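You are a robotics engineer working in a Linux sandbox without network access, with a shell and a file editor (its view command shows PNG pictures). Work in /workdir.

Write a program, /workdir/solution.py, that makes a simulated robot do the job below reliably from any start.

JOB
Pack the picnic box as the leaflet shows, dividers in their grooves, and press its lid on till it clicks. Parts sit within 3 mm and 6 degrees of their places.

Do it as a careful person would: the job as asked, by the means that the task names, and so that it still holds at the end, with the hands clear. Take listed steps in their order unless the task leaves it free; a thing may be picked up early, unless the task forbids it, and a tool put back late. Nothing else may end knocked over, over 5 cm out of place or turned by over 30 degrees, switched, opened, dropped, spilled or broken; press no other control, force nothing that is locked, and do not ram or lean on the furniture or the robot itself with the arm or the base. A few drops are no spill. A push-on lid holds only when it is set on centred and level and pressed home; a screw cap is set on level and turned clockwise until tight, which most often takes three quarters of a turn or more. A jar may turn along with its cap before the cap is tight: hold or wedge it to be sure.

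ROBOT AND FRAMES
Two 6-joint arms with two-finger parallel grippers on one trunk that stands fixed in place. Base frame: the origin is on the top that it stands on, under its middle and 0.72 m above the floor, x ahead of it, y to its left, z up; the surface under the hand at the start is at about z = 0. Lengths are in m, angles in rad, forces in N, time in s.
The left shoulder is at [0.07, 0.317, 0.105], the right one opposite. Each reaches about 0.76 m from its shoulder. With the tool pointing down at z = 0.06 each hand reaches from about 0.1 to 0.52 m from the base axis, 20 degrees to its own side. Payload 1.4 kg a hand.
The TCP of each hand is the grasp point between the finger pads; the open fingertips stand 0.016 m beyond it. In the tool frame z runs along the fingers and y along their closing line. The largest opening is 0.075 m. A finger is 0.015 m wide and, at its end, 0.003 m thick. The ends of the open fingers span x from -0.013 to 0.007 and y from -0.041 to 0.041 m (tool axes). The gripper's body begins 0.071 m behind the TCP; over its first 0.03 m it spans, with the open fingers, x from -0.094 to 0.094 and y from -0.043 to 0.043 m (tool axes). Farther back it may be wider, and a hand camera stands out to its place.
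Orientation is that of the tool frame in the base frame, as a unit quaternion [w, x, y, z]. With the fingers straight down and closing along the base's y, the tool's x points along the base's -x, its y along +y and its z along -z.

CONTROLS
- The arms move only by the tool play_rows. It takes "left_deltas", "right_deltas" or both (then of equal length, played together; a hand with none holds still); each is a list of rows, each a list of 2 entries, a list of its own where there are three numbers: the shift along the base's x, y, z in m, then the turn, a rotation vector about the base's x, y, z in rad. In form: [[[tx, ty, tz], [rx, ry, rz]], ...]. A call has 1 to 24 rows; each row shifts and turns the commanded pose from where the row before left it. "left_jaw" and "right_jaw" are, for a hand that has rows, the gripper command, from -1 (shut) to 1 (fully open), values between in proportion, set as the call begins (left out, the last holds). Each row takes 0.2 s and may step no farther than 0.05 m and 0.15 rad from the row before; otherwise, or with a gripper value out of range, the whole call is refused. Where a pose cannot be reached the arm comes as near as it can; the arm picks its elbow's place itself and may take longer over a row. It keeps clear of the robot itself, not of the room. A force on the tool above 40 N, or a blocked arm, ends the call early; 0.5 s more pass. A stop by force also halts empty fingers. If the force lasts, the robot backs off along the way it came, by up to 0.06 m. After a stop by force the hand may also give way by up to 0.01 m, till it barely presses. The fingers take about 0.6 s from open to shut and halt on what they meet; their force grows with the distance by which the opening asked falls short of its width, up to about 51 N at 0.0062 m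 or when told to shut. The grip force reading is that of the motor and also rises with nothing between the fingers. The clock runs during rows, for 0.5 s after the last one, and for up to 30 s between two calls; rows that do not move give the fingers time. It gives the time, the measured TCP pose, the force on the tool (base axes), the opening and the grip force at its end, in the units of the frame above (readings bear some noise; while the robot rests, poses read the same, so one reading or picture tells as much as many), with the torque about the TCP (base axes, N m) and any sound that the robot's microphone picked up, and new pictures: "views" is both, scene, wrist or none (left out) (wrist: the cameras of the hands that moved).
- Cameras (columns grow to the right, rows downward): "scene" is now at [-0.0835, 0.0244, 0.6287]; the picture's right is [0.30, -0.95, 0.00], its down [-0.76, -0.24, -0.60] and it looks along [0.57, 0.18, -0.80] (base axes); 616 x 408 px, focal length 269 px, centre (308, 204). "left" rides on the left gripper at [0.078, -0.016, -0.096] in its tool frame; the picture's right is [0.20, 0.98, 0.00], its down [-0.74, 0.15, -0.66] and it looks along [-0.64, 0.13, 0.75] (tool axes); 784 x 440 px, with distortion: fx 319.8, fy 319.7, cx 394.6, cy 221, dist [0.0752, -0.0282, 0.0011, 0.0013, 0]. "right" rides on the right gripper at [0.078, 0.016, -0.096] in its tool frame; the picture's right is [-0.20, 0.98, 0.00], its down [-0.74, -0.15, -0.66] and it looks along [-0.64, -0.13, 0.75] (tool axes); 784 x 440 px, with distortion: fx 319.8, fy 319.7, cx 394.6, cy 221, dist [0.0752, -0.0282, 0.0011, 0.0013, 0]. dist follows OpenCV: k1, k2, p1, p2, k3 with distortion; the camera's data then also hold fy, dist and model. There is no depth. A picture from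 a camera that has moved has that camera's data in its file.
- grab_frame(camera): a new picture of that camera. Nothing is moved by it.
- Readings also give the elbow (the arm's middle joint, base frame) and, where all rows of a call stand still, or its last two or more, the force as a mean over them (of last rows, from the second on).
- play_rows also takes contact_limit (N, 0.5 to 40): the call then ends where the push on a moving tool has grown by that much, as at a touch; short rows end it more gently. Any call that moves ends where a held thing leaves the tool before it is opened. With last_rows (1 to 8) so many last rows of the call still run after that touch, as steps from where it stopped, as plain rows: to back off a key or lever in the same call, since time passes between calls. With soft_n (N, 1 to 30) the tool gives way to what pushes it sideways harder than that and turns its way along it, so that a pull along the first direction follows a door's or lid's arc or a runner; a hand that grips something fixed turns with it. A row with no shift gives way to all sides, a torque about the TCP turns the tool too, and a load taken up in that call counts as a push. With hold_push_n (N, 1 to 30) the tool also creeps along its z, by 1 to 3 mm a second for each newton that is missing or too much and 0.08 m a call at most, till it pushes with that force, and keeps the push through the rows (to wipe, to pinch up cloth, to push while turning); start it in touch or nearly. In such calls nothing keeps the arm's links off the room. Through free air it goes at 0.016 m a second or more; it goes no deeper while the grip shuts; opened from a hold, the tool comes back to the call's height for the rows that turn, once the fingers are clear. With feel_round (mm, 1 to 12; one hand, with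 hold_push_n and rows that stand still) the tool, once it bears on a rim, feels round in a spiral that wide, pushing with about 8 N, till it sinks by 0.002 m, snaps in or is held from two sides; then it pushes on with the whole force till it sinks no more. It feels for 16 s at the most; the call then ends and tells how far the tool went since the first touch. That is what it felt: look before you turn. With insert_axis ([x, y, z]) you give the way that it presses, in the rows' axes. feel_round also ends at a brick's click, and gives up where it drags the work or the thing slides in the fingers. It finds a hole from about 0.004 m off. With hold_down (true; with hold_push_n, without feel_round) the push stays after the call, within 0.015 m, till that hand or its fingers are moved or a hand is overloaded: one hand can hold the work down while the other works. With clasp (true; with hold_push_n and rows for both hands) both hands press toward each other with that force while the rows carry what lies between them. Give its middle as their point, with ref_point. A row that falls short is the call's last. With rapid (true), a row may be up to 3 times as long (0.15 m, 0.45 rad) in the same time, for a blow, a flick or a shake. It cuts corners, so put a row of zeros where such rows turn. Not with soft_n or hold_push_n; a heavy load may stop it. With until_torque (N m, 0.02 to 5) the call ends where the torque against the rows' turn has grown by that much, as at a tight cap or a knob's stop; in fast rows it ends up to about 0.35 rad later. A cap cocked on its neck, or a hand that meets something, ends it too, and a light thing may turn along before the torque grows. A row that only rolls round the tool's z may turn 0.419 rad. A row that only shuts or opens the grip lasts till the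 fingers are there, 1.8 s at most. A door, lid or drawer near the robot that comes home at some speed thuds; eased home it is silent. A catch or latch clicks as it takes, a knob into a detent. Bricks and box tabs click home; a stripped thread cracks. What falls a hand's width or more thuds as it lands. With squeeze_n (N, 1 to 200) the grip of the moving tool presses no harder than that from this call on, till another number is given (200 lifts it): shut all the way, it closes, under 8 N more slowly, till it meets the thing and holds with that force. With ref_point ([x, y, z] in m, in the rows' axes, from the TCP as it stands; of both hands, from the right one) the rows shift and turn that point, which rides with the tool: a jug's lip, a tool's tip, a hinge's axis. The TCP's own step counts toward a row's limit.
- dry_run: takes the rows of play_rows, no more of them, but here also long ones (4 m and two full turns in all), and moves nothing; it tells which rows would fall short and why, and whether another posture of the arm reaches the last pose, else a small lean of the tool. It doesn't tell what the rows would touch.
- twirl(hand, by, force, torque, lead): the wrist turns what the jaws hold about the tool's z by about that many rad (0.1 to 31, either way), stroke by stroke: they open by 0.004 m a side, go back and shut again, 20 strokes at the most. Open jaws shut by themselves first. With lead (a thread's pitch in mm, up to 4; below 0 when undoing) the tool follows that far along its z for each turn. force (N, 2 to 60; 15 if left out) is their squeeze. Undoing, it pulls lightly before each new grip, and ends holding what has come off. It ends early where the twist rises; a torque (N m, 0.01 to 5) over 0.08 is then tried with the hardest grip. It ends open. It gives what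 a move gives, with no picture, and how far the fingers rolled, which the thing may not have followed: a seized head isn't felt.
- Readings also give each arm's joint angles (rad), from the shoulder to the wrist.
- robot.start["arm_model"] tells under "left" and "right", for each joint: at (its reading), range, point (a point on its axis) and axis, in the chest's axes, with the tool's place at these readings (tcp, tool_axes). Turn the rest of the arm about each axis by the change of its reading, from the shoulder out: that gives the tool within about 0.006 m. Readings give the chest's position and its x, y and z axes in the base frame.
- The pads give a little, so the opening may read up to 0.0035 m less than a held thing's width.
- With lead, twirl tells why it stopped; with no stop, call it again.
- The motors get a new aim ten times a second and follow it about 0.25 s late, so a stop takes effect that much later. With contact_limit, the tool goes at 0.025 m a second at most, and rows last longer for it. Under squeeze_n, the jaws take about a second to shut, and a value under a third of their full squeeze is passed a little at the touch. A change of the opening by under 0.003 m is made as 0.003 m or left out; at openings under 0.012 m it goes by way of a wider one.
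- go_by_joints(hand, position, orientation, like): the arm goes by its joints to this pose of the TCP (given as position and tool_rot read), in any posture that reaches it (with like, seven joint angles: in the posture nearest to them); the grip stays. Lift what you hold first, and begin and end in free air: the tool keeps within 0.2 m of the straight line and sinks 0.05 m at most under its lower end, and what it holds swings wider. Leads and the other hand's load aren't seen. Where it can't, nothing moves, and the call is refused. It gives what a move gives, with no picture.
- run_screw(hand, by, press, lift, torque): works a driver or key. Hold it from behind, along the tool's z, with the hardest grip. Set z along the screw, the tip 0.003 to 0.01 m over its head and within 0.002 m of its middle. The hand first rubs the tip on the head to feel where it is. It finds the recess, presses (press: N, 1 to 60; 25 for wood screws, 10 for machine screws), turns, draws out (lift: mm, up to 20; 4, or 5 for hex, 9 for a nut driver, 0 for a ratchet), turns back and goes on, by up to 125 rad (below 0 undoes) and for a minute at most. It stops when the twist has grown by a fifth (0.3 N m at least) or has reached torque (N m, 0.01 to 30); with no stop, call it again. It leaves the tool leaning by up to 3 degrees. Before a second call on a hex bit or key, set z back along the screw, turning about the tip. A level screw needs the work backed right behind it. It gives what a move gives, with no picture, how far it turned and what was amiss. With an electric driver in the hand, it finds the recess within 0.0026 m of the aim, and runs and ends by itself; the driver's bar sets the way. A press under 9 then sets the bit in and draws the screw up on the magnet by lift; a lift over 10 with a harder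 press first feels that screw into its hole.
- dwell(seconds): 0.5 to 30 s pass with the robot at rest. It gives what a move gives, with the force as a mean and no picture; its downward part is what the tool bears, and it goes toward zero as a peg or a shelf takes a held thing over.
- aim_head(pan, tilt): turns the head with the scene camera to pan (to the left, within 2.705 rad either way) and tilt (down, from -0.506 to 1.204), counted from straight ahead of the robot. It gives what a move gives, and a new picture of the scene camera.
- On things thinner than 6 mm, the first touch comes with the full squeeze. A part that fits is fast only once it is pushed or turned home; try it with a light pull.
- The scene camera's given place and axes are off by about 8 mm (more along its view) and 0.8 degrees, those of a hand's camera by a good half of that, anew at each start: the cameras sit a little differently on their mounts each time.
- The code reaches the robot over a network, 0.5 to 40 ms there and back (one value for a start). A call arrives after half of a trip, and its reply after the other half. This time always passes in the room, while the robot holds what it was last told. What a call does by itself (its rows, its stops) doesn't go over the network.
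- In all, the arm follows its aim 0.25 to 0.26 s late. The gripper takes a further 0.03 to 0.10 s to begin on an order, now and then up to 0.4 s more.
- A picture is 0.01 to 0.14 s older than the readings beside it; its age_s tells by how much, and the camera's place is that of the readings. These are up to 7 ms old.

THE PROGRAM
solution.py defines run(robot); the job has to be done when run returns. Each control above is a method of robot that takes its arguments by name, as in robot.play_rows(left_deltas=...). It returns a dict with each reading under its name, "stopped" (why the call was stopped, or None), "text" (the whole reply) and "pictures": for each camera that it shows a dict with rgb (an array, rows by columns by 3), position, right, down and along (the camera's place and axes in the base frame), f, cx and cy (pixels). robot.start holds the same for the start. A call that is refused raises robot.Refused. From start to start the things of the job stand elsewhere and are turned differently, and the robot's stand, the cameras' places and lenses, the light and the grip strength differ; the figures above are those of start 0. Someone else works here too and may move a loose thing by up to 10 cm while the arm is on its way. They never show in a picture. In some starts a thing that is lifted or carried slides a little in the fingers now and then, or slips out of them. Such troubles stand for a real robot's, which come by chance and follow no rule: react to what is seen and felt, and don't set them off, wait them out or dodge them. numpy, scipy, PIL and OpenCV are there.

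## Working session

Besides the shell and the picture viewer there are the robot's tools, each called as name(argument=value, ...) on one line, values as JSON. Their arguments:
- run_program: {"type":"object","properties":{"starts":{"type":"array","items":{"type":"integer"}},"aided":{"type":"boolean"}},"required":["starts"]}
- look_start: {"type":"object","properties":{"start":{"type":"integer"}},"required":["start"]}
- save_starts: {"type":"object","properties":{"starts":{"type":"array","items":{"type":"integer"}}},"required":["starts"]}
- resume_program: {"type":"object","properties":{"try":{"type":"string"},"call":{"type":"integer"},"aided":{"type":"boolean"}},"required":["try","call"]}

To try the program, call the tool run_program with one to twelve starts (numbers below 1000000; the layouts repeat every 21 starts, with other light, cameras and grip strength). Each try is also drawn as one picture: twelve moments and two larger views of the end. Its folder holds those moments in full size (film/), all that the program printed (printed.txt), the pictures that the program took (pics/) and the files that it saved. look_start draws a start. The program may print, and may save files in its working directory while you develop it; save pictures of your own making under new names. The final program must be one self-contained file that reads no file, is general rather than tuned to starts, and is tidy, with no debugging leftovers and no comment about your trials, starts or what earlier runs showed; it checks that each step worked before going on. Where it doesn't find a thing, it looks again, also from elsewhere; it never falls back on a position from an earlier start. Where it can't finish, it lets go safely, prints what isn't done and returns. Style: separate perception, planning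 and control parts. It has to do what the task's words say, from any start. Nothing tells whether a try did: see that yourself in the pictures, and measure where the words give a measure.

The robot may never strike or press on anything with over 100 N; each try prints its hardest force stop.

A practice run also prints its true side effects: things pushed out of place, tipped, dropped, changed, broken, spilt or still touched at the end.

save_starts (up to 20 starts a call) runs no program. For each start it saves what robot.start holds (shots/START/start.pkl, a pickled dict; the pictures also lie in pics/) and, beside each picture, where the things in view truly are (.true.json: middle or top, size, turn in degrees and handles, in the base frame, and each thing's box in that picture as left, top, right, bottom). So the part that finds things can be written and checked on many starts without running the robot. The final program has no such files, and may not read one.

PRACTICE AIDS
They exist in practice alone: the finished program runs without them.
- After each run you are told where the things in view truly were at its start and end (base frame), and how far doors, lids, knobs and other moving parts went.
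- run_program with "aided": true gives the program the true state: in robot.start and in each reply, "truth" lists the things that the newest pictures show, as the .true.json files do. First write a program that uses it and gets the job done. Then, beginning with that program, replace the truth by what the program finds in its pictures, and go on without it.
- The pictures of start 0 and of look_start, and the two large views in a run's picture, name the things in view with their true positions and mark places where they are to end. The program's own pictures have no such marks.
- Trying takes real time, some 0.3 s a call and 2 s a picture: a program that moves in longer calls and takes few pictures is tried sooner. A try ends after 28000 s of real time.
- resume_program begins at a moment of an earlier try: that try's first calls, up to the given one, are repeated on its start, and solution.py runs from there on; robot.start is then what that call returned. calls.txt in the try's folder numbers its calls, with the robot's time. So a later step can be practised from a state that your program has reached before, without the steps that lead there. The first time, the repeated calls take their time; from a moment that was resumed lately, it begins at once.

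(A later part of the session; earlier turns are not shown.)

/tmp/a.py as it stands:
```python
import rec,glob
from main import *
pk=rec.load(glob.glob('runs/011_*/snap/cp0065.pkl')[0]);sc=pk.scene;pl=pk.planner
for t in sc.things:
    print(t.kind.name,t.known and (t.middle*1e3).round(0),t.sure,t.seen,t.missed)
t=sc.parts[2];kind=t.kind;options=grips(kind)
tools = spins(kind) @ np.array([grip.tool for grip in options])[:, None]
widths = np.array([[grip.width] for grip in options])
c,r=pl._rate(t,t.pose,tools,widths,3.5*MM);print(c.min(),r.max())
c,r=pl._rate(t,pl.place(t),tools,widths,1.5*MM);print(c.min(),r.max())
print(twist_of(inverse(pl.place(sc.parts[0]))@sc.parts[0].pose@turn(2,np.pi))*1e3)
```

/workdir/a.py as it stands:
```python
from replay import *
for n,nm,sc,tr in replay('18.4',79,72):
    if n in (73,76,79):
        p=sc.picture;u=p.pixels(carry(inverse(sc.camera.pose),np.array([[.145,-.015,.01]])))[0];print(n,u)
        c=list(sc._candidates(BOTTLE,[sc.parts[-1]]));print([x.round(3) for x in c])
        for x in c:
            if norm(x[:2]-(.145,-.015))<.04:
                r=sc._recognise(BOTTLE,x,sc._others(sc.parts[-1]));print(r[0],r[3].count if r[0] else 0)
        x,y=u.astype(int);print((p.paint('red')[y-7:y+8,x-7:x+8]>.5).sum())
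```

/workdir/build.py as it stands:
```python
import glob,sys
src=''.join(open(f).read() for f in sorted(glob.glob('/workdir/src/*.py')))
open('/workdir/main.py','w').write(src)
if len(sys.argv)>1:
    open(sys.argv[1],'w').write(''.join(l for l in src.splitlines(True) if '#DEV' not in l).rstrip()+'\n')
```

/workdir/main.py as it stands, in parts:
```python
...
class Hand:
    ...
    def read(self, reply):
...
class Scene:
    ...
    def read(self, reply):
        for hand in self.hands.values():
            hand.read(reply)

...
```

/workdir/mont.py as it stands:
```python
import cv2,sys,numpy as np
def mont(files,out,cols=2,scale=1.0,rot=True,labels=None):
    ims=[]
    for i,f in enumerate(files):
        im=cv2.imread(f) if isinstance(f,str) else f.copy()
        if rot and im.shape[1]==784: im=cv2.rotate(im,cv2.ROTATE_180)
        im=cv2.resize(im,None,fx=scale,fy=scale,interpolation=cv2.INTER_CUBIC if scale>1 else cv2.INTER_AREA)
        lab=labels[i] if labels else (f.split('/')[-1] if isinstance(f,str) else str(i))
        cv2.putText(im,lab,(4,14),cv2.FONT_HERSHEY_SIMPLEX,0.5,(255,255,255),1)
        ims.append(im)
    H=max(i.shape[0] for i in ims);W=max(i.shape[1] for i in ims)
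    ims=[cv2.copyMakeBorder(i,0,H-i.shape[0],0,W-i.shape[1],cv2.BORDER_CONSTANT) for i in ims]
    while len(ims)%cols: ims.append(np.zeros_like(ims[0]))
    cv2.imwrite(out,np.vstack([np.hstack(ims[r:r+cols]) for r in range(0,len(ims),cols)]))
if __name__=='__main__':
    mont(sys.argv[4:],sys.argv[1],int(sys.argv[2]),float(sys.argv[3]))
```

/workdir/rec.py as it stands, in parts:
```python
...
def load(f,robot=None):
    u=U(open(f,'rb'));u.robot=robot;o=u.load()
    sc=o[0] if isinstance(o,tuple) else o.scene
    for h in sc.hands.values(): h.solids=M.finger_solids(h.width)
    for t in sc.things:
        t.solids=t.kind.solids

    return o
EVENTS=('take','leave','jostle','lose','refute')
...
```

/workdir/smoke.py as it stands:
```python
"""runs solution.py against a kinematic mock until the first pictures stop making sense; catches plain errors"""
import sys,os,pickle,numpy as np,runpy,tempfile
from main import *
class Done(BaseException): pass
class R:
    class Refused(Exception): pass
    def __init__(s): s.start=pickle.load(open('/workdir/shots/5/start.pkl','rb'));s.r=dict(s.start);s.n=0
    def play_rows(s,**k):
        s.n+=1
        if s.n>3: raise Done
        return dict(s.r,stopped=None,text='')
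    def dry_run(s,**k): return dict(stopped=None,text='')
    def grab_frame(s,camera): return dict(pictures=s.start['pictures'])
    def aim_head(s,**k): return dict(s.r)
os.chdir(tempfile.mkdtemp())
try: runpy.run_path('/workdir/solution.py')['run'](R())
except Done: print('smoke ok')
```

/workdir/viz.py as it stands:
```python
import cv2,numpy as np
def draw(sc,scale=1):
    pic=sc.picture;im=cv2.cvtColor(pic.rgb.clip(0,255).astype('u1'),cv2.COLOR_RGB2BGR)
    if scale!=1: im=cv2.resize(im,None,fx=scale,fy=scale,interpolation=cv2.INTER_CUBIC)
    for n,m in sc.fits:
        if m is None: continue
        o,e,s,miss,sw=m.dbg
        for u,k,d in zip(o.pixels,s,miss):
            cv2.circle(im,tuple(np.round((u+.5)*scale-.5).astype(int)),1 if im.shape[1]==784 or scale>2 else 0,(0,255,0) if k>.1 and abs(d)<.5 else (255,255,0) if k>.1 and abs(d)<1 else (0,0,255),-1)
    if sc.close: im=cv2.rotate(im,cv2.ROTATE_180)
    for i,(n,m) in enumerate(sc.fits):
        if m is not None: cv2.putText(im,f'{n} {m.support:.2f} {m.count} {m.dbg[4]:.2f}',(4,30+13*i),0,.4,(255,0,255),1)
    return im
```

```bash
cd /workdir && sed -n 271,540p src/f_control.py
```

```text
    def make_way(self, arm, point):
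        """Draw the other arm back if it stands near a point."""
        for other in self.arms.values():
            if other is not arm and self.planner.crowds(other.hand, arm.hand, point):
                other.travel(self.planner.parking(other.hand, point))

    def inspect(self, point, across=np.zeros(3), distance=0.07):
        """Look at a point with the hand that reaches it best, across a direction if one is given."""
        for _ in range(12):
            hand, pose = self.planner.viewpoint(point, across, distance)
            arm = self.arms[hand]
            self.make_way(arm, point)
            if arm.reaches(pose):
                break
        else:
            raise Setback("no hand gets a view of it")
        arm.travel(pose, opening=None if hand.held or hand.width > 20 * MM else OPEN)
        arm.look()
        return arm

    def review(self):
        """Look at the box from its long side and its short side, and note which parts are still in their places."""
        box = self.scene.box
        self.locate(box)
        packed, self.since = [thing for thing in self.scene.parts if thing.packed], self.scene.count
        for thing in packed:
            thing.packed = not thing.kind.small
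        try:
            for axis in (0, 1) if packed else (1,):
                self.inspect(box.middle, box.pose[:3, axis], 0.09)
        finally:
            for thing in packed:
                thing.packed = thing.seen > self.since and self.planner.misfit(thing) < 0.95
        self.reviewed = len(packed) == len(self.scene.parts)
        self.reviews += self.reviewed
        log("REVIEW", " ".join("%.2f" % self.planner.misfit(t) + "?" * (t.seen <= self.since) for t in packed))  #DEV

    def mendable(self, thing):
        """Whether a part that is off its place can be taken out again."""
        return self.attempts[thing] < self.ATTEMPTS - 2 and self.planner.choose(thing) is not None

    def verified(self, thing):
        """Whether a part in the box is in its place; if that is in doubt, it is looked at from two sides."""
        for axis in (0, 1):
            if thing.seen <= self.since or self.leeway(thing) < self.planner.misfit(thing) < 3:
                self.inspect(thing.middle, thing.pose[:3, axis] if thing.kind in DIVIDERS else self.scene.box.pose[:3, axis])
        if thing.lost:
            raise Setback("it is not where it was put")
        return self.planner.misfit(thing) <= self.leeway(thing)

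    def lookouts(self, thing):
        """Look ever more widely for a thing, pausing after each look."""
        yield
        if thing.parent:
            yield self.inspect(thing.middle, thing.pose[:3, 0])
        yield self.overview()
        if thing.known:
            yield self.inspect(thing.middle, distance=0.1)
        for hand, arm in self.arms.items():
            arm.travel(self.planner.parking(hand))
        for sideways, down in ((0, 0), (0.5, -0.15), (-0.6, 0), (0, 0.25)):
            yield self.overview(sideways, down)
        for point in self.planner.beats(thing):
            with contextlib.suppress(Setback):
                self.inspect(point, distance=0.1)
            yield

    def locate(self, thing):
        """Find a thing and confirm it from close by."""
        self.scene.focus = thing
        for _ in self.lookouts(thing):
            if not thing.lost and not thing.sure:
                count = self.scene.count
                for axis in (0, 1):
                    if not thing.sure:
                        self.inspect(thing.middle, np.zeros(3) if thing.kind.small and not axis else thing.pose[:3, axis])
                if thing.seen > count:
                    thing.sure = True
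                else:
                    self.scene.refute(thing)
            if not thing.lost:
                return
        self.scene.phantoms.clear()
        self.attempts[thing] += self.ATTEMPTS // 3
        raise Setback("the %s is not to be found" % thing.kind.name)

    # ---- taking -----------------------------------------------------------------------

    def approach(self, thing):
        """Hover over a thing, ready for the best grip on it as it is seen from there."""
        prefer = None
        for _ in range(40):
            move = self.planner.choose(thing, prefer)
            if move is None:
                break
            arm, pose = self.arms[move.hand], thing.pose @ move.tool
            if prefer and prefer[0] is arm.hand and arm.miss(arm.above(pose), 0.06) < 25 * MM:
                if arm.reaches(arm.above(pose), pose):
                    return arm, move
                continue
            log("pick", thing.kind.name, move.hand.name, np.array(move.cost) * (1, 1e3), thing.middle * 1e3, "tilt %.0f" % (np.arccos(-(thing.pose @ move.tool)[2, 2]) / DEG), move.spot is None)  #DEV
            self.make_way(arm, thing.middle)
            if arm.reaches(arm.above(pose), pose):
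                arm.travel(arm.above(pose), move.opening)
                arm.look(thing)
                prefer = move.hand, pose
        self.planner.barred.clear()
        thing.sure = False
        raise Setback("no grip reaches it")

    def pick(self, thing):
        arm, move = self.approach(thing)
        height = carry(thing.pose, thing.kind.points)[:, 2].max() + 7 * MM - arm.lowest(thing.pose @ move.tool)
        arm.steer(lambda: raised(arm.hand, thing.pose @ move.tool, np.clip(height, 10 * MM, 40 * MM)), 3 * MM,
                  watch=[thing], opening=move.opening)
        arm.steer(lambda: thing.pose @ move.tool, 1.8 * MM)
        arm.close(move.width, thing.kind.squeeze)
        if not arm.holds(move.width):
            arm.play(still=3, opening=move.opening)
            self.scene.lose(thing)
            raise Setback("the fingers did not close on it")
        self.scene.take(arm.hand, thing, inverse(move.tool), move.width)
        self.move, self.unseen = move, 0
        arm.rise()

    # ---- setting down -----------------------------------------------------------------

    def bring(self, arm, target, parent):
        """Carry the held thing to above a target; gives a function for the tool's pose there, and the room it has."""
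        thing = arm.hand.held

        def goal(offset=np.eye(4)):
            return target() @ choice[0] @ offset @ inverse(thing.local)

        self.make_way(arm, target()[:3, 3])
        while choice := self.planner.set_down(arm.hand, target(), self.move.width):
            if arm.reaches(arm.above(goal()), goal()):
                break
        else:
            raise Setback("it cannot be set down as it is held")
        log("bring room", choice[1] * 1e3)  #DEV
        arm.travel(arm.above(goal()))
        arm.look(*[parent] * bool(parent))
        if not self.scene.shows(thing) and self.unseen < 2:
            self.unseen += 1
            raise Setback("it is not seen in the fingers")
        return goal, choice[1]

    def release(self, arm, parent, opening):
        thing = arm.hand.held
        arm.play(still=2, opening=max(opening, arm.hand.width + 3.2 * MM))
        self.scene.leave(arm.hand, parent, self.planner.place(thing)[2, 3] if parent else self.scene.level(thing.middle))
        self.placings[thing] += parent is not None
        arm.rise()
        if thing.kind in DIVIDERS:
            arm = self.inspect(thing.middle, thing.pose[:3, 0])
        else:
            arm.look()
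        arm.expect(thing)
        log("DONE", thing.kind.name, "%.2f" % self.planner.misfit(thing), self.planner.error(thing))  #DEV

    def put(self, arm, target, parent):
        goal, room = self.bring(arm, target, parent)
        if parent is None and not self.planner.vacant(arm.hand.held, target()):
            raise Setback("something lies on the spot")
        if parent:
            arm.steer(lambda: shift(z=35 * MM) @ goal(), 1.2 * MM, watch=[parent])
        arm.steer(goal, (1.2 if parent else 2.5) * MM, rounds=2)
        self.release(arm, parent, min(self.move.width + 2 * np.clip(room, 1.2 * MM, 6 * MM), OPEN))

    def set_aside(self, arm):
        """Set the held thing down on a free spot, to be taken again in a better grip."""
        spot, hand = self.move.spot, arm.hand
        if spot is None or not self.planner.vacant(hand.held, spot) or not self.planner.set_down(hand, spot, self.move.width):
            spot = self.move.spot = self.planner.refuge(hand, self.move.width)
        if spot is None:
            raise Setback("there is no free spot for it")
        self.put(arm, lambda: spot, None)

    def lower(self, arm):
        """Lower the held thing where it is until it touches, and let go."""
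        with contextlib.suppress(Setback):
            arm.slide(shift(z=-arm.lowest(arm.hand.pose)) @ arm.hand.pose, settle=False, contact_limit=4)
        self.release(arm, None, OPEN)

    def square(self, arm):
        """Press the held divider on the box's floor in a light grip, so that it sits square in the fingers."""
        thing, box = arm.hand.held, self.scene.box
        ratings = [self.planner.set_down(arm.hand, pose, self.move.width) for pose in self.planner.stands(thing)]
        side = np.argmin([rating[2] if rating else np.inf for rating in ratings])
        goal, _ = self.bring(arm, lambda: self.planner.stands(thing)[side], box)
        arm.steer(lambda: goal(shift(z=14 * MM)), 2 * MM, watch=[box])
        arm.slide(goal(shift(z=-3 * MM)), settle=False, opening=0, squeeze_n=5)
        arm.close(self.move.width, thing.kind.squeeze)
        arm.look()
        self.scene.seat(arm.hand, FLOOR)
        log("   seated", twist_of(arm.hand.held.local @ self.move.tool) * 1e3, arm.hand.force)  #DEV

    def insert(self, arm):
        """Feel the far end into its groove and push it home along the box, then feel the near end down into its own."""
        thing, box = arm.hand.held, self.scene.box
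        self.square(arm)
        goal, _ = self.bring(arm, lambda: self.planner.place(thing), box)
        half, near = thing.kind.half[0], -np.sign((goal() @ thing.local)[:3, 0] @ box.pose[:3, :2].sum(1))

        def stage(height, back, dip=7, far_side=0, near_side=0):
            """The tool's pose for the near end's height, the far end's dip and either end's sidestep, in mm."""
            end = shift(near * half)
            slant = turn(2, near * (near_side - far_side) * MM / half / 2) @ turn(1, -near * dip * MM / half / 2)
            return goal(shift(near * back * MM, near_side * MM, height * MM) @ end @ slant @ inverse(end))

        def offset():
            """How far the divider's middle is from its place, back towards the near end and up."""
            there = inverse(goal() @ thing.local) @ thing.pose
            return near * there[0, 3], there[2, 3]

        arm.steer(lambda: stage(34, 9), 1.5 * MM, half, watch=[box, thing])
        arm.steer(lambda: stage(25, 9), 0.9 * MM, half)
        for sway in (1.2, 2, 3):
            first = 5 if thing.kind is LONG_DIVIDER else 7.5
            ways = zip((first, first - 1, first - 2, first - 3, first - 4, 0, -1), sway * np.array([0, 1, -1, 1, -1, 0.4, 0]))
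            arm.slide(*[stage(25, back, 7, side, side / 2) for back, side in ways])
            self.scene.jostle()
            arm.look()
            log("   home", np.array(offset()) * 1e3, self.planner.error(thing))  #DEV
            if offset()[0] < 2.2 * MM:
                break
        else:
            raise Setback("it has not found its first groove")
        arm.steer(lambda: stage(24, -0.6, 5), 0.9 * MM, half, rounds=2)
        ways = zip((22, 21, 20, 19, 18, 15), (0, 1.2, -1.2, 1.8, -1.8, 0))
        arm.slide(*[stage(height, -0.5, 2, 0, side) for height, side in ways])
        for _ in range(2):
            self.scene.jostle()
            arm.look()
            log("   in", np.array(offset()) * 1e3, self.planner.error(thing), arm.hand.force)  #DEV
            if arm.hand.force[2] > 6 and offset()[1] > 9 * MM:
                raise Setback("it has not found its second groove")
            arm.slide(stage(-1, 0, 0))
        self.release(arm, box, 15 * MM)

    def cover(self, arm):
        """Set the lid on, centred and level, and push it down."""
        lid, box = arm.hand.held, self.scene.box
        goal, _ = self.bring(arm, lambda: self.planner.place(lid), box)
        arm.steer(lambda: goal(shift(z=24 * MM)), 2 * MM, 0.1, watch=[box])
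        arm.steer(lambda: goal(shift(z=9 * MM)), 1 * MM, 0.1)
        arm.slide(goal(shift(z=2 * MM)))
        arm.look()
        self.push(arm)
        self.release(arm, box, self.move.width + 16 * MM)

    def push(self, arm):
        arm.play(still=20, hold_push_n=28)
        log(arm.reply["text"], list(arm.reply))  #DEV
        self.closed = "click" in arm.reply["text"]
        arm.resume()


def run(robot):
    Packer(robot).run()
```

```bash
cd /workdir && python3 - <<'E'
s=open('rec.py').read()
s=s.replace("        t.solids=t.kind.solids\n\n","        t.solids=t.kind.solids\n    sc.__dict__.setdefault('hints',{})\n")
open('rec.py','w').write(s)
E
python3 build.py; time python3 a.py; time python3 smoke.py | tail -5
```

```text
73 [349.9 261.8]
[array([ 0.1, -0. ,  0. ])]
0 0
9
76 [349.9 261.7]
[array([ 0.1, -0. ,  0. ])]
1.0201365626775303 52
9
79 [349.3 207.9]
[array([ 0.1, -0. ,  0. ])]
1.191268697977066 50
11
smoke ok
real	0m1.182s
user	0m1.286s
sys	0m0.088s

real	0m5.835s
user	0m6.415s
sys	0m0.095s
```

```bash
cd /workdir && time python3 t_scene.py 2>&1 | tail -50
```

```text
0 2.0s err 2.7  (12) !roll(571,0) | left: [' roll']
1 3.0s err 2.1  (21) !roll(643,0) -pink cake | left: [' roll']
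2 2.1s err 3.7  (23) !roll(14,0) !lid(290,-1) | left: [' roll', 'p lid']
3 3.2s err 1.8  (9) !roll(10,0) | left: [' roll']
4 2.2s err 2.1  (14) | left: []
5 3.9s err 4.2  (16) !roll(10,0) !omelette(11,0) -bottle | left: ['ottle', ' roll', 'slice']
6 2.0s err 1.8  (15) !roll(472,0) | left: [' roll']
7 2.6s err 3.2  (12) | left: []
8 2.7s err 3.2  (5) !roll(12,0) -pink cake | left: [' roll']
9 2.5s err 2.5  (11) | left: []
10 3.9s err 2.7  (8) !roll(704,0) -green cake | left: [' roll', ' cake']
11 2.7s err 2.2  (18) | left: []
12 3.5s err 4.3  (14) !roll(13,0) !roll(18,0) | left: [' roll', ' roll']
13 2.4s err 3.5  (3) | left: []
14 2.0s err 2.4  (8) ?roll | left: []
15 2.9s err 2.9  (7) | left: []
16 2.3s err 2.4  (10) !omelette(554,0) | left: ['slice']
17 4.0s err 2.3  (4) -roll !omelette(103,0) | left: []
18 3.3s err 2.6  (11) !roll(309,0) | left: [' roll']
19 3.4s err 2.8  (16) !roll(16,0) -blue cup | left: [' roll', 'd cup']
20 3.1s err 2.9  (12) !roll(143,0) | left: [' roll']
21 2.6s err 2.8  (12) -roll -roll | left: [' roll']
22 3.1s err 3.0  (7) -pink cake | left: []
23 2.7s err 2.6  (15) | left: []
24 3.2s err 2.2  (11) !roll(11,0) !omelette(669,0) | left: [' roll', 'slice']
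25 2.0s err 2.2  (17) !roll(110,0) | left: [' roll']
26 4.3s err 2.8  (3) !roll(758,0) !omelette(16,0) -bottle | left: [' roll', 'ottle', 'slice']
27 3.1s err 2.0  (4) | left: []
28 2.7s err 2.9  (6) | left: []
29 2.7s err 3.1  (15) -pink cake | left: []
30 2.6s err 2.8  (14) | left: []
31 4.1s err 2.8  (6) !roll(707,0) -green cake | left: [' roll', ' cake']
32 3.1s err 1.9  (1) | left: []
33 2.9s err 2.6  (11) | left: []
38 4.2s err 1.3  (7) -roll !omelette(688,0) | left: []
42 4.3s err 3.1  (11) | left: []
47 3.8s err 2.1  (13) !roll(10,0) !omelette(13,0) !bottle(20,0) | left: ['ottle', ' roll', 'slice']
52 2.2s err 3.5  (11) !roll(702,0) -green cake | left: [' roll']
59 2.7s err 1.4  (15) -roll -omelette | left: []
63 3.0s err 2.7  (17) | left: []
real	2m0.935s
user	2m2.920s
sys	0m2.383s
```

run_program(starts=[5,4,13,8], aided=true)

```text
start 5: the program ran to its end; ended at 926 s after 774 calls; force stops 1, the hardest at 45 N; side effects: none; picture: runs/019_start5/film.png
truly, at the start (base frame, m): seaweed rice roll middle [0.221, 0.355, 0.021], turned 28.0 degrees; long divider middle [0.445, -0.325, 0.026], turned -90.0 degrees; short divider middle [0.405, -0.325, 0.026], turned -90.0 degrees; sauce bottle middle [0.498, -0.394, 0.026], turned -116.0 degrees; seaweed rice roll middle [0.184, 0.224, 0.018], turned 80.0 degrees; seaweed rice roll middle [0.255, 0.21, 0.021], turned -90.0 degrees; seaweed rice roll middle [0.141, 0.006, 0.015], turned -156.0 degrees; fluted cup middle [0.092, 0.073, 0.011], turned 175.0 degrees; rice cake middle [0.214, -0.232, 0.022], turned -10.0 degrees; fluted cup middle [0.105, -0.114, 0.011], turned -135.0 degrees; rice cake middle [0.219, -0.304, 0.022], turned -40.0 degrees; omelette slice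 middle [0.331, -0.309, 0.021], turned 21.0 degrees; omelette slice middle [0.315, -0.445, 0.018], turned 162.0 degrees; snap lid middle [0.385, 0.24, 0.031], turned -90.0 degrees; picnic box middle [0.36, -0.102, 0.019], turned -90.0 degrees; picnic lunch kit board middle [0.35, -0.03, 0.009], turned -90.0 degrees
truly, at the end (base frame, m): seaweed rice roll middle [0.221, 0.355, 0.021], turned 29.0 degrees; long divider middle [0.31, -0.313, 0.034], turned -42.0 degrees; short divider middle [0.328, -0.27, 0.035], turned -132.0 degrees; sauce bottle middle [0.288, -0.216, 0.026], turned -31.0 degrees; seaweed rice roll middle [0.184, 0.224, 0.018], turned 80.0 degrees; seaweed rice roll middle [0.255, 0.21, 0.021], turned -90.0 degrees; seaweed rice roll middle [0.141, 0.006, 0.015], turned -156.0 degrees; fluted cup middle [0.092, 0.073, 0.011], turned 175.0 degrees; rice cake middle [0.135, -0.244, 0.014], turned -119.0 degrees; fluted cup middle [0.105, -0.114, 0.011], turned -135.0 degrees; rice cake middle [0.26, -0.04, 0.022], turned 16.0 degrees; omelette slice middle [0.338, -0.461, 0.009], turned -57.0 degrees; omelette slice middle [0.288, -0.461, 0.01], turned 163.0 degrees; snap lid middle [0.322, -0.299, 0.058], turned 138.0 degrees; picnic box middle [0.324, -0.299, 0.027], turned 138.0 degrees; teal class t-shirt middle [0.303, 0.534, 0.032], its own corners (two of the hem, then the upper outer ends) [[0.224, 0.53, 0.001], [0.296, 0.538, 0.001], [0.352, 0.436, 0.001], [0.248, 0.611, 0.001]], the middle of its top edge [0.387, 0.512, 0.005], 21% lying open
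truly, parts that move: flags drawer slides from 0 (shut) to 220 (open) mm: 0 at the start, 0 to 0 on the way, 0 at the end
Setback with the lid: the lid is not where it was
Setback with the lid: the box is not where it was
Setback with the lid: the box is not to be found
Setback with the lid: the box is not to be found
Setback with the lid: the box is not to be found
Setback with the lid: the box is not to be found
Setback with the lid: the box is not to be found
Setback with the lid: the box is not to be found
Setback with the lid: the box is not to be found
The lid has slipped out of the fingers.
Setback with the lid: stopped in row 10 (right hand): the force on the tool passed its limit at 45 N (the readings are from after the stop); the commanded pose is now the measured one
Setback with the lid: the lid is not to be found
Not done: roll, roll, roll, roll, blue cup, red cup, pink cake, green cake, omelette, omelette, lid

start 4: the program ran to its end; ended at 863 s after 668 calls; force stops 0; side effects: picnic cake2 is still touched; picture: runs/019_start4/film.png
truly, at the start (base frame, m): seaweed rice roll middle [0.471, 0.632, 0.015], turned 173.0 degrees; long divider middle [0.297, 0.021, 0.026], turned -135.0 degrees; short divider middle [0.269, 0.049, 0.026], turned -135.0 degrees; sauce bottle middle [0.145, -0.015, 0.01], turned 130.0 degrees; seaweed rice roll middle [0.612, 0.682, 0.021], turned 57.0 degrees; seaweed rice roll middle [0.541, 0.534, 0.021], turned -135.0 degrees; seaweed rice roll middle [0.266, 0.481, 0.015], turned -107.0 degrees; fluted cup middle [0.358, 0.423, 0.017], turned -167.0 degrees; rice cake middle [0.165, 0.349, 0.016], turned 100.0 degrees; fluted cup middle [0.243, 0.391, 0.011], turned 67.0 degrees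; rice cake middle [0.103, 0.161, 0.022], turned 174.0 degrees; omelette slice middle [0.26, 0.168, 0.021], turned -27.0 degrees; omelette slice middle [0.328, -0.032, 0.02], turned -142.0 degrees; snap lid middle [0.704, 0.487, 0.031], turned 144.0 degrees; flags drawer middle [0.437, -0.414, 0.042], slid to 0.0 (shut 0.0, open 0.22); candles drawer middle [0.437, -0.414, -0.098], slid to 0.0 (shut 0.0, open 0.22)
truly, at the end (base frame, m): seaweed rice roll middle [0.492, 0.649, 0.015], turned 163.0 degrees; long divider middle [0.454, 0.277, 0.027], turned -135.0 degrees; short divider middle [0.412, 0.296, 0.027], turned 135.0 degrees; seaweed rice roll middle [0.612, 0.682, 0.021], turned 57.0 degrees; seaweed rice roll middle [0.589, 0.551, 0.021], turned -150.0 degrees; seaweed rice roll middle [0.457, 0.671, 0.015], turned 30.0 degrees; fluted cup middle [0.502, 0.602, 0.011], turned -160.0 degrees; rice cake middle [0.165, 0.349, 0.016], turned 100.0 degrees; fluted cup middle [0.236, 0.335, 0.011], turned -3.0 degrees; rice cake middle [0.053, 0.183, 0.014], turned 58.0 degrees; omelette slice middle [0.26, 0.168, 0.021], turned -27.0 degrees; omelette slice middle [0.328, -0.033, 0.02], turned -142.0 degrees; snap lid middle [0.44, 0.29, 0.051], turned -135.0 degrees; flags drawer middle [0.437, -0.414, 0.042], slid to 0.0 (shut 0.0, open 0.22); picnic lunch kit board middle [0.438, 0.297, 0.009], turned -135.0 degrees; picnic box middle [0.44, 0.29, 0.019], turned -135.0 degrees
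truly, parts that move: flags drawer slides from 0 (shut) to 220 (open) mm: 0 at the start, 0 to 0 on the way, 0 at the end; candles drawer slides from 0 (shut) to 220 (open) mm: 0 at the start, 0 to 0 on the way, 0 at the end
Setback with the lid: the box is not where it was
Setback with the lid: the box is not to be found
Setback with the lid: the box is not to be found
Setback with the lid: the box is not to be found
Setback with the lid: the box is not to be found
Setback with the lid: the box is not to be found
Setback with the lid: the box is not to be found
Setback with the lid: the box is not to be found
Setback with the lid: the box is not to be found
Setback with the lid: it is not seen in the fingers
Not done: roll, roll, roll, roll, blue cup, red cup, pink cake, green cake, omelette, omelette, lid

start 13: the program ran to its end; ended at 897 s after 701 calls; force stops 0; side effects: none; picture: runs/019_start13/film.png
truly, at the start (base frame, m): seaweed rice roll middle [0.442, 0.68, 0.015], turned -31.0 degrees; long divider middle [0.297, 0.021, 0.026], turned -135.0 degrees; short divider middle [0.269, 0.049, 0.026], turned -135.0 degrees; sauce bottle middle [0.165, 0.014, 0.026], turned 89.0 degrees; seaweed rice roll middle [0.495, 0.637, 0.015], turned 53.0 degrees; seaweed rice roll middle [0.541, 0.534, 0.021], turned -135.0 degrees; seaweed rice roll middle [0.337, 0.477, 0.015], turned -111.0 degrees; fluted cup middle [0.447, 0.536, 0.015], turned 133.0 degrees; rice cake middle [0.252, 0.296, 0.022], turned 130.0 degrees; fluted cup middle [0.225, 0.436, 0.011], turned 5.0 degrees; rice cake middle [0.128, 0.247, 0.014], turned 43.0 degrees; omelette slice middle [0.114, 0.027, 0.018], turned 140.0 degrees; omelette slice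 middle [0.343, -0.033, 0.018], turned 180.0 degrees; snap lid middle [0.654, 0.463, 0.031], turned -135.0 degrees; flags drawer middle [0.437, -0.414, 0.042], slid to 0.0 (shut 0.0, open 0.22); cupcake middle [0.532, -0.409, 0.192]
truly, at the end (base frame, m): seaweed rice roll middle [0.442, 0.68, 0.015], turned -31.0 degrees; long divider middle [0.465, 0.205, 0.047], turned -133.0 degrees; short divider middle [0.422, 0.223, 0.042], turned 136.0 degrees; sauce bottle middle [0.388, 0.228, 0.03], turned -48.0 degrees; seaweed rice roll middle [0.535, 0.683, 0.015], turned 100.0 degrees; seaweed rice roll middle [0.555, 0.653, 0.015], turned -135.0 degrees; fluted cup middle [0.581, 0.609, 0.017], turned 92.0 degrees; rice cake middle [0.202, 0.35, 0.014], turned 64.0 degrees; fluted cup middle [0.226, 0.383, 0.011], turned -58.0 degrees; rice cake middle [0.128, 0.247, 0.014], turned 43.0 degrees; omelette slice middle [0.114, 0.027, 0.018], turned 140.0 degrees; omelette slice middle [0.343, -0.033, 0.018], turned 179.0 degrees; snap lid middle [0.447, 0.216, 0.069], turned -133.0 degrees; flags drawer middle [0.437, -0.414, 0.042], slid to 0.0 (shut 0.0, open 0.22); picnic lunch kit board middle [0.438, 0.297, 0.009], turned -135.0 degrees; picnic box middle [0.452, 0.218, 0.038], turned -133.0 degrees
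truly, parts that move: flags drawer slides from 0 (shut) to 220 (open) mm: 0 at the start, 0 to 0 on the way, 0 at the end; candles drawer slides from 0 (shut) to 220 (open) mm: 0 at the start, 0 to 0 on the way, 0 at the end
Setback with the lid: the box is not where it was
Setback with the lid: the box is not to be found
Setback with the lid: the box is not to be found
Setback with the lid: the box is not to be found
Setback with the lid: the box is not to be found
Setback with the lid: the box is not to be found
Setback with the lid: the box is not to be found
Setback with the lid: the box is not to be found
Setback with the lid: the box is not to be found
Setback with the lid: the box is not to be found
Not done: roll, roll, roll, roll, blue cup, red cup, pink cake, green cake, omelette, omelette, lid

start 8: the program ran to its end; ended at 1003 s after 733 calls; force stops 1, the hardest at 40 N; side effects: none; picture: runs/019_start8/film.png
truly, at the start (base frame, m): seaweed rice roll middle [0.644, 0.65, 0.021], turned 40.0 degrees; long divider middle [0.297, 0.021, 0.026], turned -135.0 degrees; short divider middle [0.269, 0.049, 0.026], turned -135.0 degrees; sauce bottle middle [0.176, 0.052, 0.026], turned 93.0 degrees; seaweed rice roll middle [0.604, 0.694, 0.018], turned -53.0 degrees; seaweed rice roll middle [0.436, 0.649, 0.015], turned 46.0 degrees; seaweed rice roll middle [0.426, 0.442, 0.021], turned 161.0 degrees; fluted cup middle [0.341, 0.409, 0.017], turned -72.0 degrees; fluted cup middle [0.253, 0.308, 0.017], turned 43.0 degrees; rice cake middle [0.086, 0.097, 0.022], turned -142.0 degrees; omelette slice middle [0.36, 0.023, 0.021], turned 52.0 degrees; omelette slice middle [0.31, -0.054, 0.019], turned -68.0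 degrees; snap lid middle [0.721, 0.489, 0.031], turned 42.0 degrees; flags drawer middle [0.437, -0.414, 0.042], slid to 0.0 (shut 0.0, open 0.22); candles drawer middle [0.437, -0.414, -0.098], slid to 0.0 (shut 0.0, open 0.22); picnic lunch kit board middle [0.438, 0.297, 0.009], turned -135.0 degrees
truly, at the end (base frame, m): long divider middle [0.552, 0.324, 0.027], turned -135.0 degrees; short divider middle [0.511, 0.343, 0.027], turned 135.0 degrees; sauce bottle middle [0.464, 0.298, 0.03], turned -58.0 degrees; seaweed rice roll middle [0.436, 0.649, 0.015], turned 46.0 degrees; seaweed rice roll middle [0.426, 0.442, 0.021], turned 162.0 degrees; fluted cup middle [0.341, 0.409, 0.017], turned -72.0 degrees; fluted cup middle [0.253, 0.308, 0.017], turned 43.0 degrees; rice cake middle [0.086, 0.097, 0.022], turned -142.0 degrees; omelette slice middle [0.36, 0.023, 0.021], turned 52.0 degrees; omelette slice middle [0.311, -0.054, 0.019], turned -68.0 degrees; snap lid middle [0.539, 0.338, 0.051], turned 45.0 degrees; flags drawer middle [0.437, -0.414, 0.042], slid to 0.0 (shut 0.0, open 0.22); picnic lunch kit board middle [0.438, 0.297, 0.009], turned -135.0 degrees; picnic box middle [0.539, 0.338, 0.019], turned -135.0 degrees; candles drawer middle [0.437, -0.414, -0.098], slid to 0.0 (shut 0.0, open 0.22); moulds drawer middle [0.437, -0.414, -0.238], slid to 0.0 (shut 0.0, open 0.22)
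truly, parts that move: flags drawer slides from 0 (shut) to 220 (open) mm: 0 at the start, 0 to 0 on the way, 0 at the end; candles drawer slides from 0 (shut) to 220 (open) mm: 0 at the start, 0 to 0 on the way, 0 at the end; moulds drawer slides from 0 (shut) to 220 (open) mm: 0 at the start, 0 to 0 on the way, 0 at the end
Setback with the lid: stopped in row 1 (left hand): the force on the tool passed its limit at 40 N (the readings are from after the stop); the commanded pose is now the measured one
The lid has slipped out of the fingers.
Setback with the lid: no grip reaches it
Setback with the lid: no grip reaches it
Setback with the lid: no grip reaches it
Setback with the lid: no grip reaches it
Setback with the lid: no grip reaches it
Setback with the lid: the box is not where it was
Setback with the lid: the box is not to be found
Setback with the lid: the box is not to be found
Setback with the lid: the box is not to be found
Setback with the lid: the box is not to be found
Not done: roll, roll, roll, roll, blue cup, red cup, pink cake, green cake, omelette, omelette, lid
```

```bash
cd /workdir && python3 lg.py 19 | cut -c1-900
```

```text
## 13 | 0 box | 3 LD l0° h1. =0.60 | 49 LD ok0.6 | 49 SD l0° h-1.3 =0.17 | 102 BO l0° =0.12 | 122 lid l47°> =aside | 143 lid l20° =0.52 | 168 lid l10° !the box is not where it was | 191 lid b !the box is not to be found | 245 lid !the box is not to be found+++++++
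## 4 | 0 box | 3 LD l0° h0.9 =0.42 | 51 SD l0° h-0.9 =0.52 | 98 BO l1°> =aside | 125 BO l37°> b =aside | 145 BO l0° =0.20 | 165 lid l63°> =aside | 190 lid l20° =0.39 | 221 lid l10° !the box is not where it was | 240 lid !the box is not to be found+++++++ | 642 lid !it is not seen in the fingers
## 5 | 0 box | 3 LD r10° h-0.1 =0.51 | 54 SD r10° h-0.3 =0.18 | 110 BO r9° =0.34 | 134 lid l20° =0.98[-0.6 -0.3 2.7 0.5 -0.1 0.] | 162 lid r10° !the lid is not where it was | 168 lid b r19° !the box is not where it was | 224 lid b !the box is not to be found | 298 lid !the box is not to be found+++++ | 671 lid !stopped in row 10 (right hand) | 682 lid !the lid is not to be found
## 8 | 0 box | 3 LD l0° h1.7 =0.20 | 53 SD l0° h-0. =0.15 | 100 BO l0° =0.36 | 122 lid l63°> =aside | 149 lid l15° !stopped in row 1 (left hand):  | 176 lid !no grip reaches it+ | 272 lid b !no grip reaches it+ | 368 lid !no grip reaches it | 418 lid b l10° !the box is not where it was | 494 lid !the box is not to be found | 541 lid b !the box is not to be found | 601 lid !the box is not to be found+
```

View /workdir/runs/019_start8/film.png

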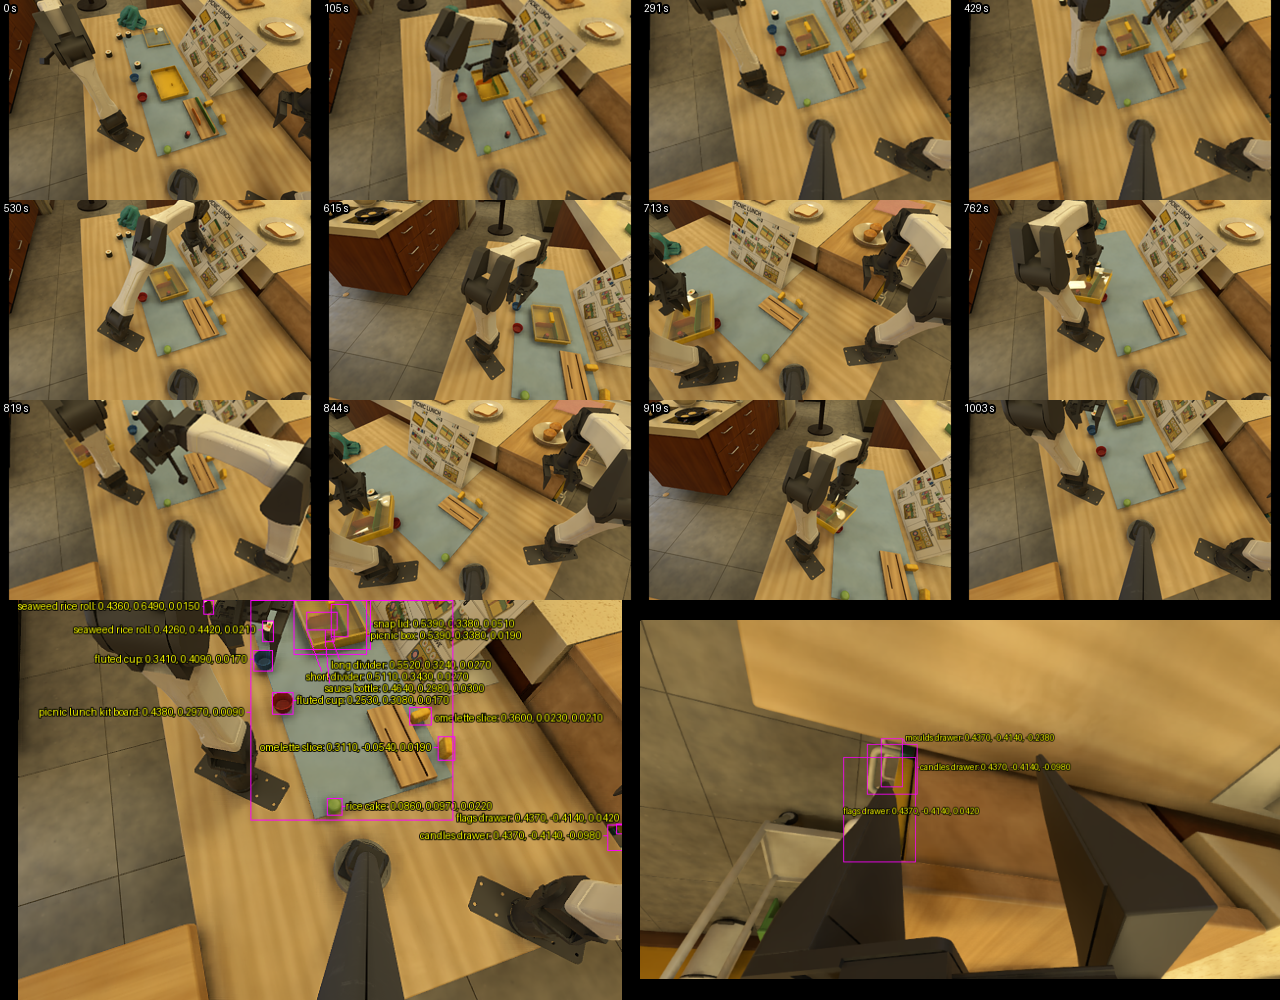

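```bash
cd /workdir && python3 - <<'E'
import pickle,glob
for s in (4,5,8,13):
    f=open(f'runs/019_start{s}/log.pkl','rb');L=[]
    while True:
        try:L.append(pickle.load(f))
        except EOFError:break
    ks=set()
    for e in L:
        if e[1]=='event':continue
        n,nm,kw,q=e
        ks|=set(q)
        t=q.get('text','')
        if 'hold_push_n' in kw or 'click' in t or 'thud' in t or 'sound' in t or 'heard' in t:
            print(s,n,nm,{k:v for k,v in kw.items() if 'deltas' not in k},{k:v for k,v in q.items() if k not in('truth','text') and ('force' in k or 'position' in k or not k.startswith(('left_','right_','chest')))})
    print(ks)
E
grep -n "slide\|miss\|STOP\|DONE\|===\|SETB" runs/019_start8/dev.txt | awk '$2>=149 && $2<=178' | cut -c1-220
```

```text
4 218 play_rows {'hold_push_n': 28} {'stopped': None, 'clock': 276.8, 'left_position': [0.3921, 0.2338, 0.0768], 'left_wrist_force': [-5.4, -3.5, 26.5], 'left_mean force': [-4.89, -3.88, 24.46], 'left_gripper_force': 44.8, 'right_position': [0.2621, -0.3548, 0.1549], 'right_wrist_force': [0.2, -0.2, -0.1], 'right_mean force': [-0.09, -0.07, 0.06], 'right_gripper_force': 0.0, "left joints allow a turn about the tool's z of": [3.142, -1.047], 'chest position': [0.0001, 0.0, 0.1048], 'head pan, tilt': [0.335, 1.011], 'heard': 'snap'}
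{'the left upper arm leant on something, up to 7 N', 'right_position', 'left_gripper_force', 'chest axes', 'left hand would fall short', "left joints allow a turn about the tool's z of", 'right_tool_rot', 'left_wrist_torque', 'the left upper arm leant on something, up to 8 N', 'the left upper arm leant on something, up to 12 N', 'taken', 'text', 'the left upper arm leant on something, up to 5 N', 'left_elbow', 'every row is in reach', 'right_wrist_torque', 'left_position', 'right_grip_width', 'right_elbow', 'the left upper arm leant on something, up to 4 N', 'left_grip_width', 'left_tool_rot', 'head pan, tilt', 'right_mean force', 'the left upper arm leant on something, up to 6 N', 'the left upper arm leant on something, up to 14 N', 'right_wrist_force', "right joints allow a turn about the tool's z of", 'the left upper arm leant on something, up to 15 N', 'left_joint angles', 'right_joint angles', 'right_gripper_force', 'clock', 'left_wrist_force', 'the left upper arm leant on something, up to 11 N', 'truth', 'chest position', 'stopped', 'arm_model', 'heard', 'left_mean force', 'stopped in row 1 (left hand)'}
5 151 play_rows {} {'stopped': None, 'clock': 189.2, 'left_position': [0.3656, -0.0938, 0.0873], 'left_wrist_force': [-0.4, -0.9, -2.3], 'left_gripper_force': 42.5, 'right_position': [0.243, -0.34, 0.1489], 'right_wrist_force': [0.8, -0.6, -0.9], 'right_gripper_force': 0.1, "left joints allow a turn about the tool's z of": [1.396, -2.793], 'chest position': [-0.0001, 0.0002, 0.105], 'head pan, tilt': [-0.045, 1.052], 'heard': 'snap'}
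5 159 play_rows {'hold_push_n': 28} {'stopped': None, 'clock': 200.1, 'left_position': [0.3608, -0.0972, 0.0745], 'left_wrist_force': [-1.2, 5.5, 27.2], 'left_mean force': [-1.35, 5.68, 23.37], 'left_gripper_force': 42.9, 'right_position': [0.2428, -0.34, 0.1489], 'right_wrist_force': [0.6, 0.0, 0.3], 'right_mean force': [0.55, -0.06, 0.12], 'right_gripper_force': 0.0, "left joints allow a turn about the tool's z of": [1.396, -2.793], 'chest position': [-0.0001, 0.0002, 0.105], 'head pan, tilt': [-0.045, 1.052]}
{'right_position', 'left_gripper_force', 'chest axes', 'left hand would fall short', "left joints allow a turn about the tool's z of", 'right_tool_rot', 'the left forearm leant on something, up to 8 N', 'left_wrist_torque', 'the left forearm leant on something, up to 7 N', 'taken', 'text', 'left_elbow', 'the right upper arm leant on something, up to 17 N', 'every row is in reach', 'right_wrist_torque', 'stopped in row 10 (right hand)', 'left_position', 'right_grip_width', 'right_elbow', 'the right upper arm leant on something, up to 8 N', 'the right upper arm leant on something, up to 13 N', 'the right upper arm leant on something, up to 6 N', 'left_grip_width', 'left_tool_rot', 'head pan, tilt', 'right_mean force', 'the right upper arm leant on something, up to 7 N', 'the right forearm leant on something, up to 6 N', 'right_wrist_force', "right joints allow a turn about the tool's z of", 'stopped in row 8 (right hand)', 'the right upper arm leant on something, up to 9 N', 'left_joint angles', 'right_joint angles', 'stops so far', 'right_gripper_force', 'clock', 'left_wrist_force', 'truth', 'chest position', 'the right upper arm leant on something, up to 11 N', 'stopped', 'arm_model', 'heard', 'the right forearm leant on something, up to 10 N', 'left_mean force',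 'the right upper arm leant on something, up to 12 N', 'the right upper arm leant on something, up to 18 N', 'the right upper arm leant on something, up to 5 N'}
8 175 play_rows {'hold_push_n': 28} {'stopped': None, 'clock': 235.9, 'left_position': [0.3884, 0.2395, 0.0769], 'left_wrist_force': [-7.4, -6.3, 25.5], 'left_mean force': [-7.01, -5.72, 23.58], 'left_gripper_force': 45.2, 'right_position': [0.2537, -0.3515, 0.1494], 'right_wrist_force': [-0.1, -0.9, 0.9], 'right_mean force': [0.1, 0.01, 0.07], 'right_gripper_force': 0.1, "left joints allow a turn about the tool's z of": [0.175, -4.189], 'chest position': [-0.0003, 0.0, 0.1051], 'head pan, tilt': [0.475, 0.953], 'heard': 'snap'}
{'the left upper arm leant on something, up to 7 N', 'right_position', 'left_gripper_force', 'chest axes', 'left hand would fall short', "left joints allow a turn about the tool's z of", 'right_tool_rot', 'left_wrist_torque', 'the left upper arm leant on something, up to 8 N', 'taken', 'text', 'the left upper arm leant on something, up to 5 N', 'left_elbow', 'every row is in reach', 'right_wrist_torque', 'the left upper arm leant on something, up to 9 N', 'left_position', 'right hand would fall short', 'the left upper arm leant on something, up to 13 N', 'right_grip_width', 'right_elbow', 'the left upper arm leant on something, up to 10 N', 'right hand out of reach, approached as far as the arm can', 'left_grip_width', 'left_tool_rot', 'head pan, tilt', 'right_mean force', 'the left upper arm leant on something, up to 6 N', 'the left upper arm leant on something, up to 14 N', 'stopped in row 2 (left hand)', 'right_wrist_force', "right joints allow a turn about the tool's z of", 'left_joint angles', 'right_joint angles', 'stops so far', 'right_gripper_force', 'clock', 'left_wrist_force',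 'truth', 'chest position', 'stopped', 'arm_model', 'heard', 'left_mean force', 'stopped in row 1 (left hand)'}
13 165 play_rows {'hold_push_n': 28} {'stopped': None, 'clock': 211.9, 'left_position': [0.3892, 0.2375, 0.0714], 'left_wrist_force': [-4.0, -4.1, 26.5], 'left_mean force': [-4.1, -4.09, 24.45], 'left_gripper_force': 44.0, 'right_position': [0.2528, -0.3519, 0.1506], 'right_wrist_force': [-0.2, 0.2, 0.7], 'right_mean force': [0.06, 0.09, -0.08], 'right_gripper_force': 0.1, "left joints allow a turn about the tool's z of": [3.142, -1.047], 'chest position': [-0.0002, -0.0002, 0.1049], 'head pan, tilt': [0.346, 0.997], 'heard': 'snap'}
{'the left upper arm leant on something, up to 7 N', 'right_position', 'left_gripper_force', 'chest axes', 'left hand would fall short', "left joints allow a turn about the tool's z of", 'right_tool_rot', 'left_wrist_torque', 'the left upper arm leant on something, up to 8 N', 'the left upper arm leant on something, up to 12 N', 'taken', 'text', 'the left upper arm leant on something, up to 5 N', 'left_elbow', 'every row is in reach', 'right_wrist_torque', 'the left upper arm leant on something, up to 9 N', 'left_position', 'the left upper arm leant on something, up to 13 N', 'right_grip_width', 'right_elbow', 'the left upper arm leant on something, up to 10 N', 'left_grip_width', 'left_tool_rot', 'head pan, tilt', 'right_mean force', 'the left upper arm leant on something, up to 6 N', 'stopped in row 2 (left hand)', 'right_wrist_force', "right joints allow a turn about the tool's z of", 'left_joint angles', 'right_joint angles', 'right_gripper_force', 'clock', 'left_wrist_force', 'truth', 'chest position', 'stopped', 'arm_model', 'heard', 'left_mean force'}
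182: 149  199.4   543 DONE lid inf [-234.    16.7  -20.4   -0.2   -0.1   30.5]
183: 149  199.4   543 ===  lid
187: 155  211.2   565    slide [ 0.6  0.2  2.  -4.1 -1.5  0.2] [ 1.6 -0.5 -0.1]
189: 156  211.2   567    miss [-0.1 -1.6 -1.6  4.3 -0.6 -4.7]
190: 157  213.7   570    slide [ 0.   0.2 -0.4 -3.9  1.1  0.1] [-1.5  0.4 -0.4]
192: 158  213.7   573    miss [-0.6  0.   0.5  5.1 -2.1 -3.8]
194: 160  217.7   581    slide [ 11.4  -0.4   0.1  -3.8 -52.8   0.8] [-1.3 -0.3 -2.1]
195: 161  218.7   583    slide [  8.6   0.1   1.1  -2.9 -34.5   0.6] [ 2.8  0.5 -0.8]
199: 165  223.2   595    slide [-0.7 -0.6 -0.2 -6.5  5.6 -2.1] [-1.2  1.3 -1.5]
201: 166  223.2   597    miss [ 0.6  0.5 -0.1  6.9 -4.4  0.2]
202: 167  225.2   602    slide [-1.1 -0.4 -1.5 -3.2  6.  -0. ] [-0.5  0.4 -0.6]
204: 168  225.2   604    miss [ 1.3  0.6  1.5  2.9 -6.9  1.5]
205: 169  227.2   608    slide [-0.8 -0.  -1.  -1.4  7.8  0.2] [ 0.1  0.1 -0.9]
207: 170  227.2   610    miss [ 0.5 -0.3  0.7  0.1 -8.1  2.3]
208: 171  229.2   615    slide [-0.6 -0.4 -0.1 -2.   2.6 -0.5] [ 1.7 -0.5 -0.1]
210: 172  229.2   617    miss [ 0.6  0.  -0.3  2.3 -2.7 -2.2]
211: 173  231.1   623    slide [-0.3  0.8  0.1  2.2 -1.8  0.3] [-0.9  0.7 -0.7]
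237: 176  236.7   640 STOP stopped in row 1 (left hand): the force on the tool passed its limit at 40 N (the readings are from after the stop); the commanded pose is now the measured one [('stopped in row 1 (left hand)',
238: 176  236.7   640 SETBACK stopped in row 1 (left hand): the force on the tool passed its limit at 40 N (the readings are from after the stop); the commanded pose is now the measured one
239: 176  236.7   640 ===  lid
```

```bash
cd /workdir && cat > ld.py <<'E'
import pickle,glob
def load(a):
    r,s=a.split('.');f=open(glob.glob(f'runs/{int(r):03d}_start{s}/log.pkl')[0],'rb');L=[]
    while True:
        try:e=pickle.load(f)
        except EOFError:break
        if e[1]!='event':L.append(e)
    return L
E
python3 - <<'E'
from ld import *
import os
for d in sorted(glob.glob('runs/01[4-9]*/log.pkl')):
    a=d.split('/')[1].replace('_start','.');L=load(a)
    le=[(n,[k for k in q if 'leant' in k][0].replace('leant on something, up to','')) for n,nm,kw,q in L if any('leant' in k for k in q)]
    he=[(n,q['heard']) for n,nm,kw,q in L if 'heard' in q]
    print(a,len(le),le[:3],he)
E
cat tr.py
```

```text
014.10 0 [] []
014.17 0 [] []
014.3 0 [] []
014.4 0 [] []
014.5 0 [] []
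014.9 0 [] []
015.0 0 [] []
015.12 0 [] []
015.3 0 [] []
015.5 0 [] []
015.7 0 [] []
015.9 0 [] []
017.13 0 [] []
017.4 0 [] []
017.5 0 [] []
018.13 0 [] []
018.4 0 [] []
018.5 0 [] []
018.8 0 [] []
019.13 31 [(204, 'the left upper arm  9 N'), (207, 'the left upper arm  9 N'), (226, 'the left upper arm  9 N')] [(165, 'snap')]
019.4 13 [(270, 'the left upper arm  7 N'), (316, 'the left upper arm  8 N'), (372, 'the left upper arm  8 N')] [(218, 'snap')]
019.5 27 [(190, 'the right forearm  10 N'), (192, 'the right forearm  6 N'), (202, 'the left forearm  8 N')] [(151, 'snap')]
019.8 17 [(507, 'the left upper arm  5 N'), (528, 'the left upper arm  5 N'), (531, 'the left upper arm  14 N')] [(175, 'snap')]
"""tr.py run name [first last]: truth of things over a run"""
import sys;from rd import rd
last=None;a=[int(x) for x in sys.argv[3:]]+[0,9999][len(sys.argv)-3:]
for n,name,kw,r in rd(sys.argv[1]):
    if name!='event' and 'truth' in r and a[0]<=n<=a[1]:
        s=['%s %s y%d t%d z%s'%(t['name'][:12],[round(x*1e3) for x in t['centre']],t.get('yaw',0),t.get('tilt',0),[round(x*1e3) for x in t.get('foot_top_z',[])]) for t in r['truth'] if any(k in t['name'] for k in sys.argv[2].split(',')) and 'centre' in t]
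        if s and s!=last: print(n,*s,sep=' | ');last=s
```

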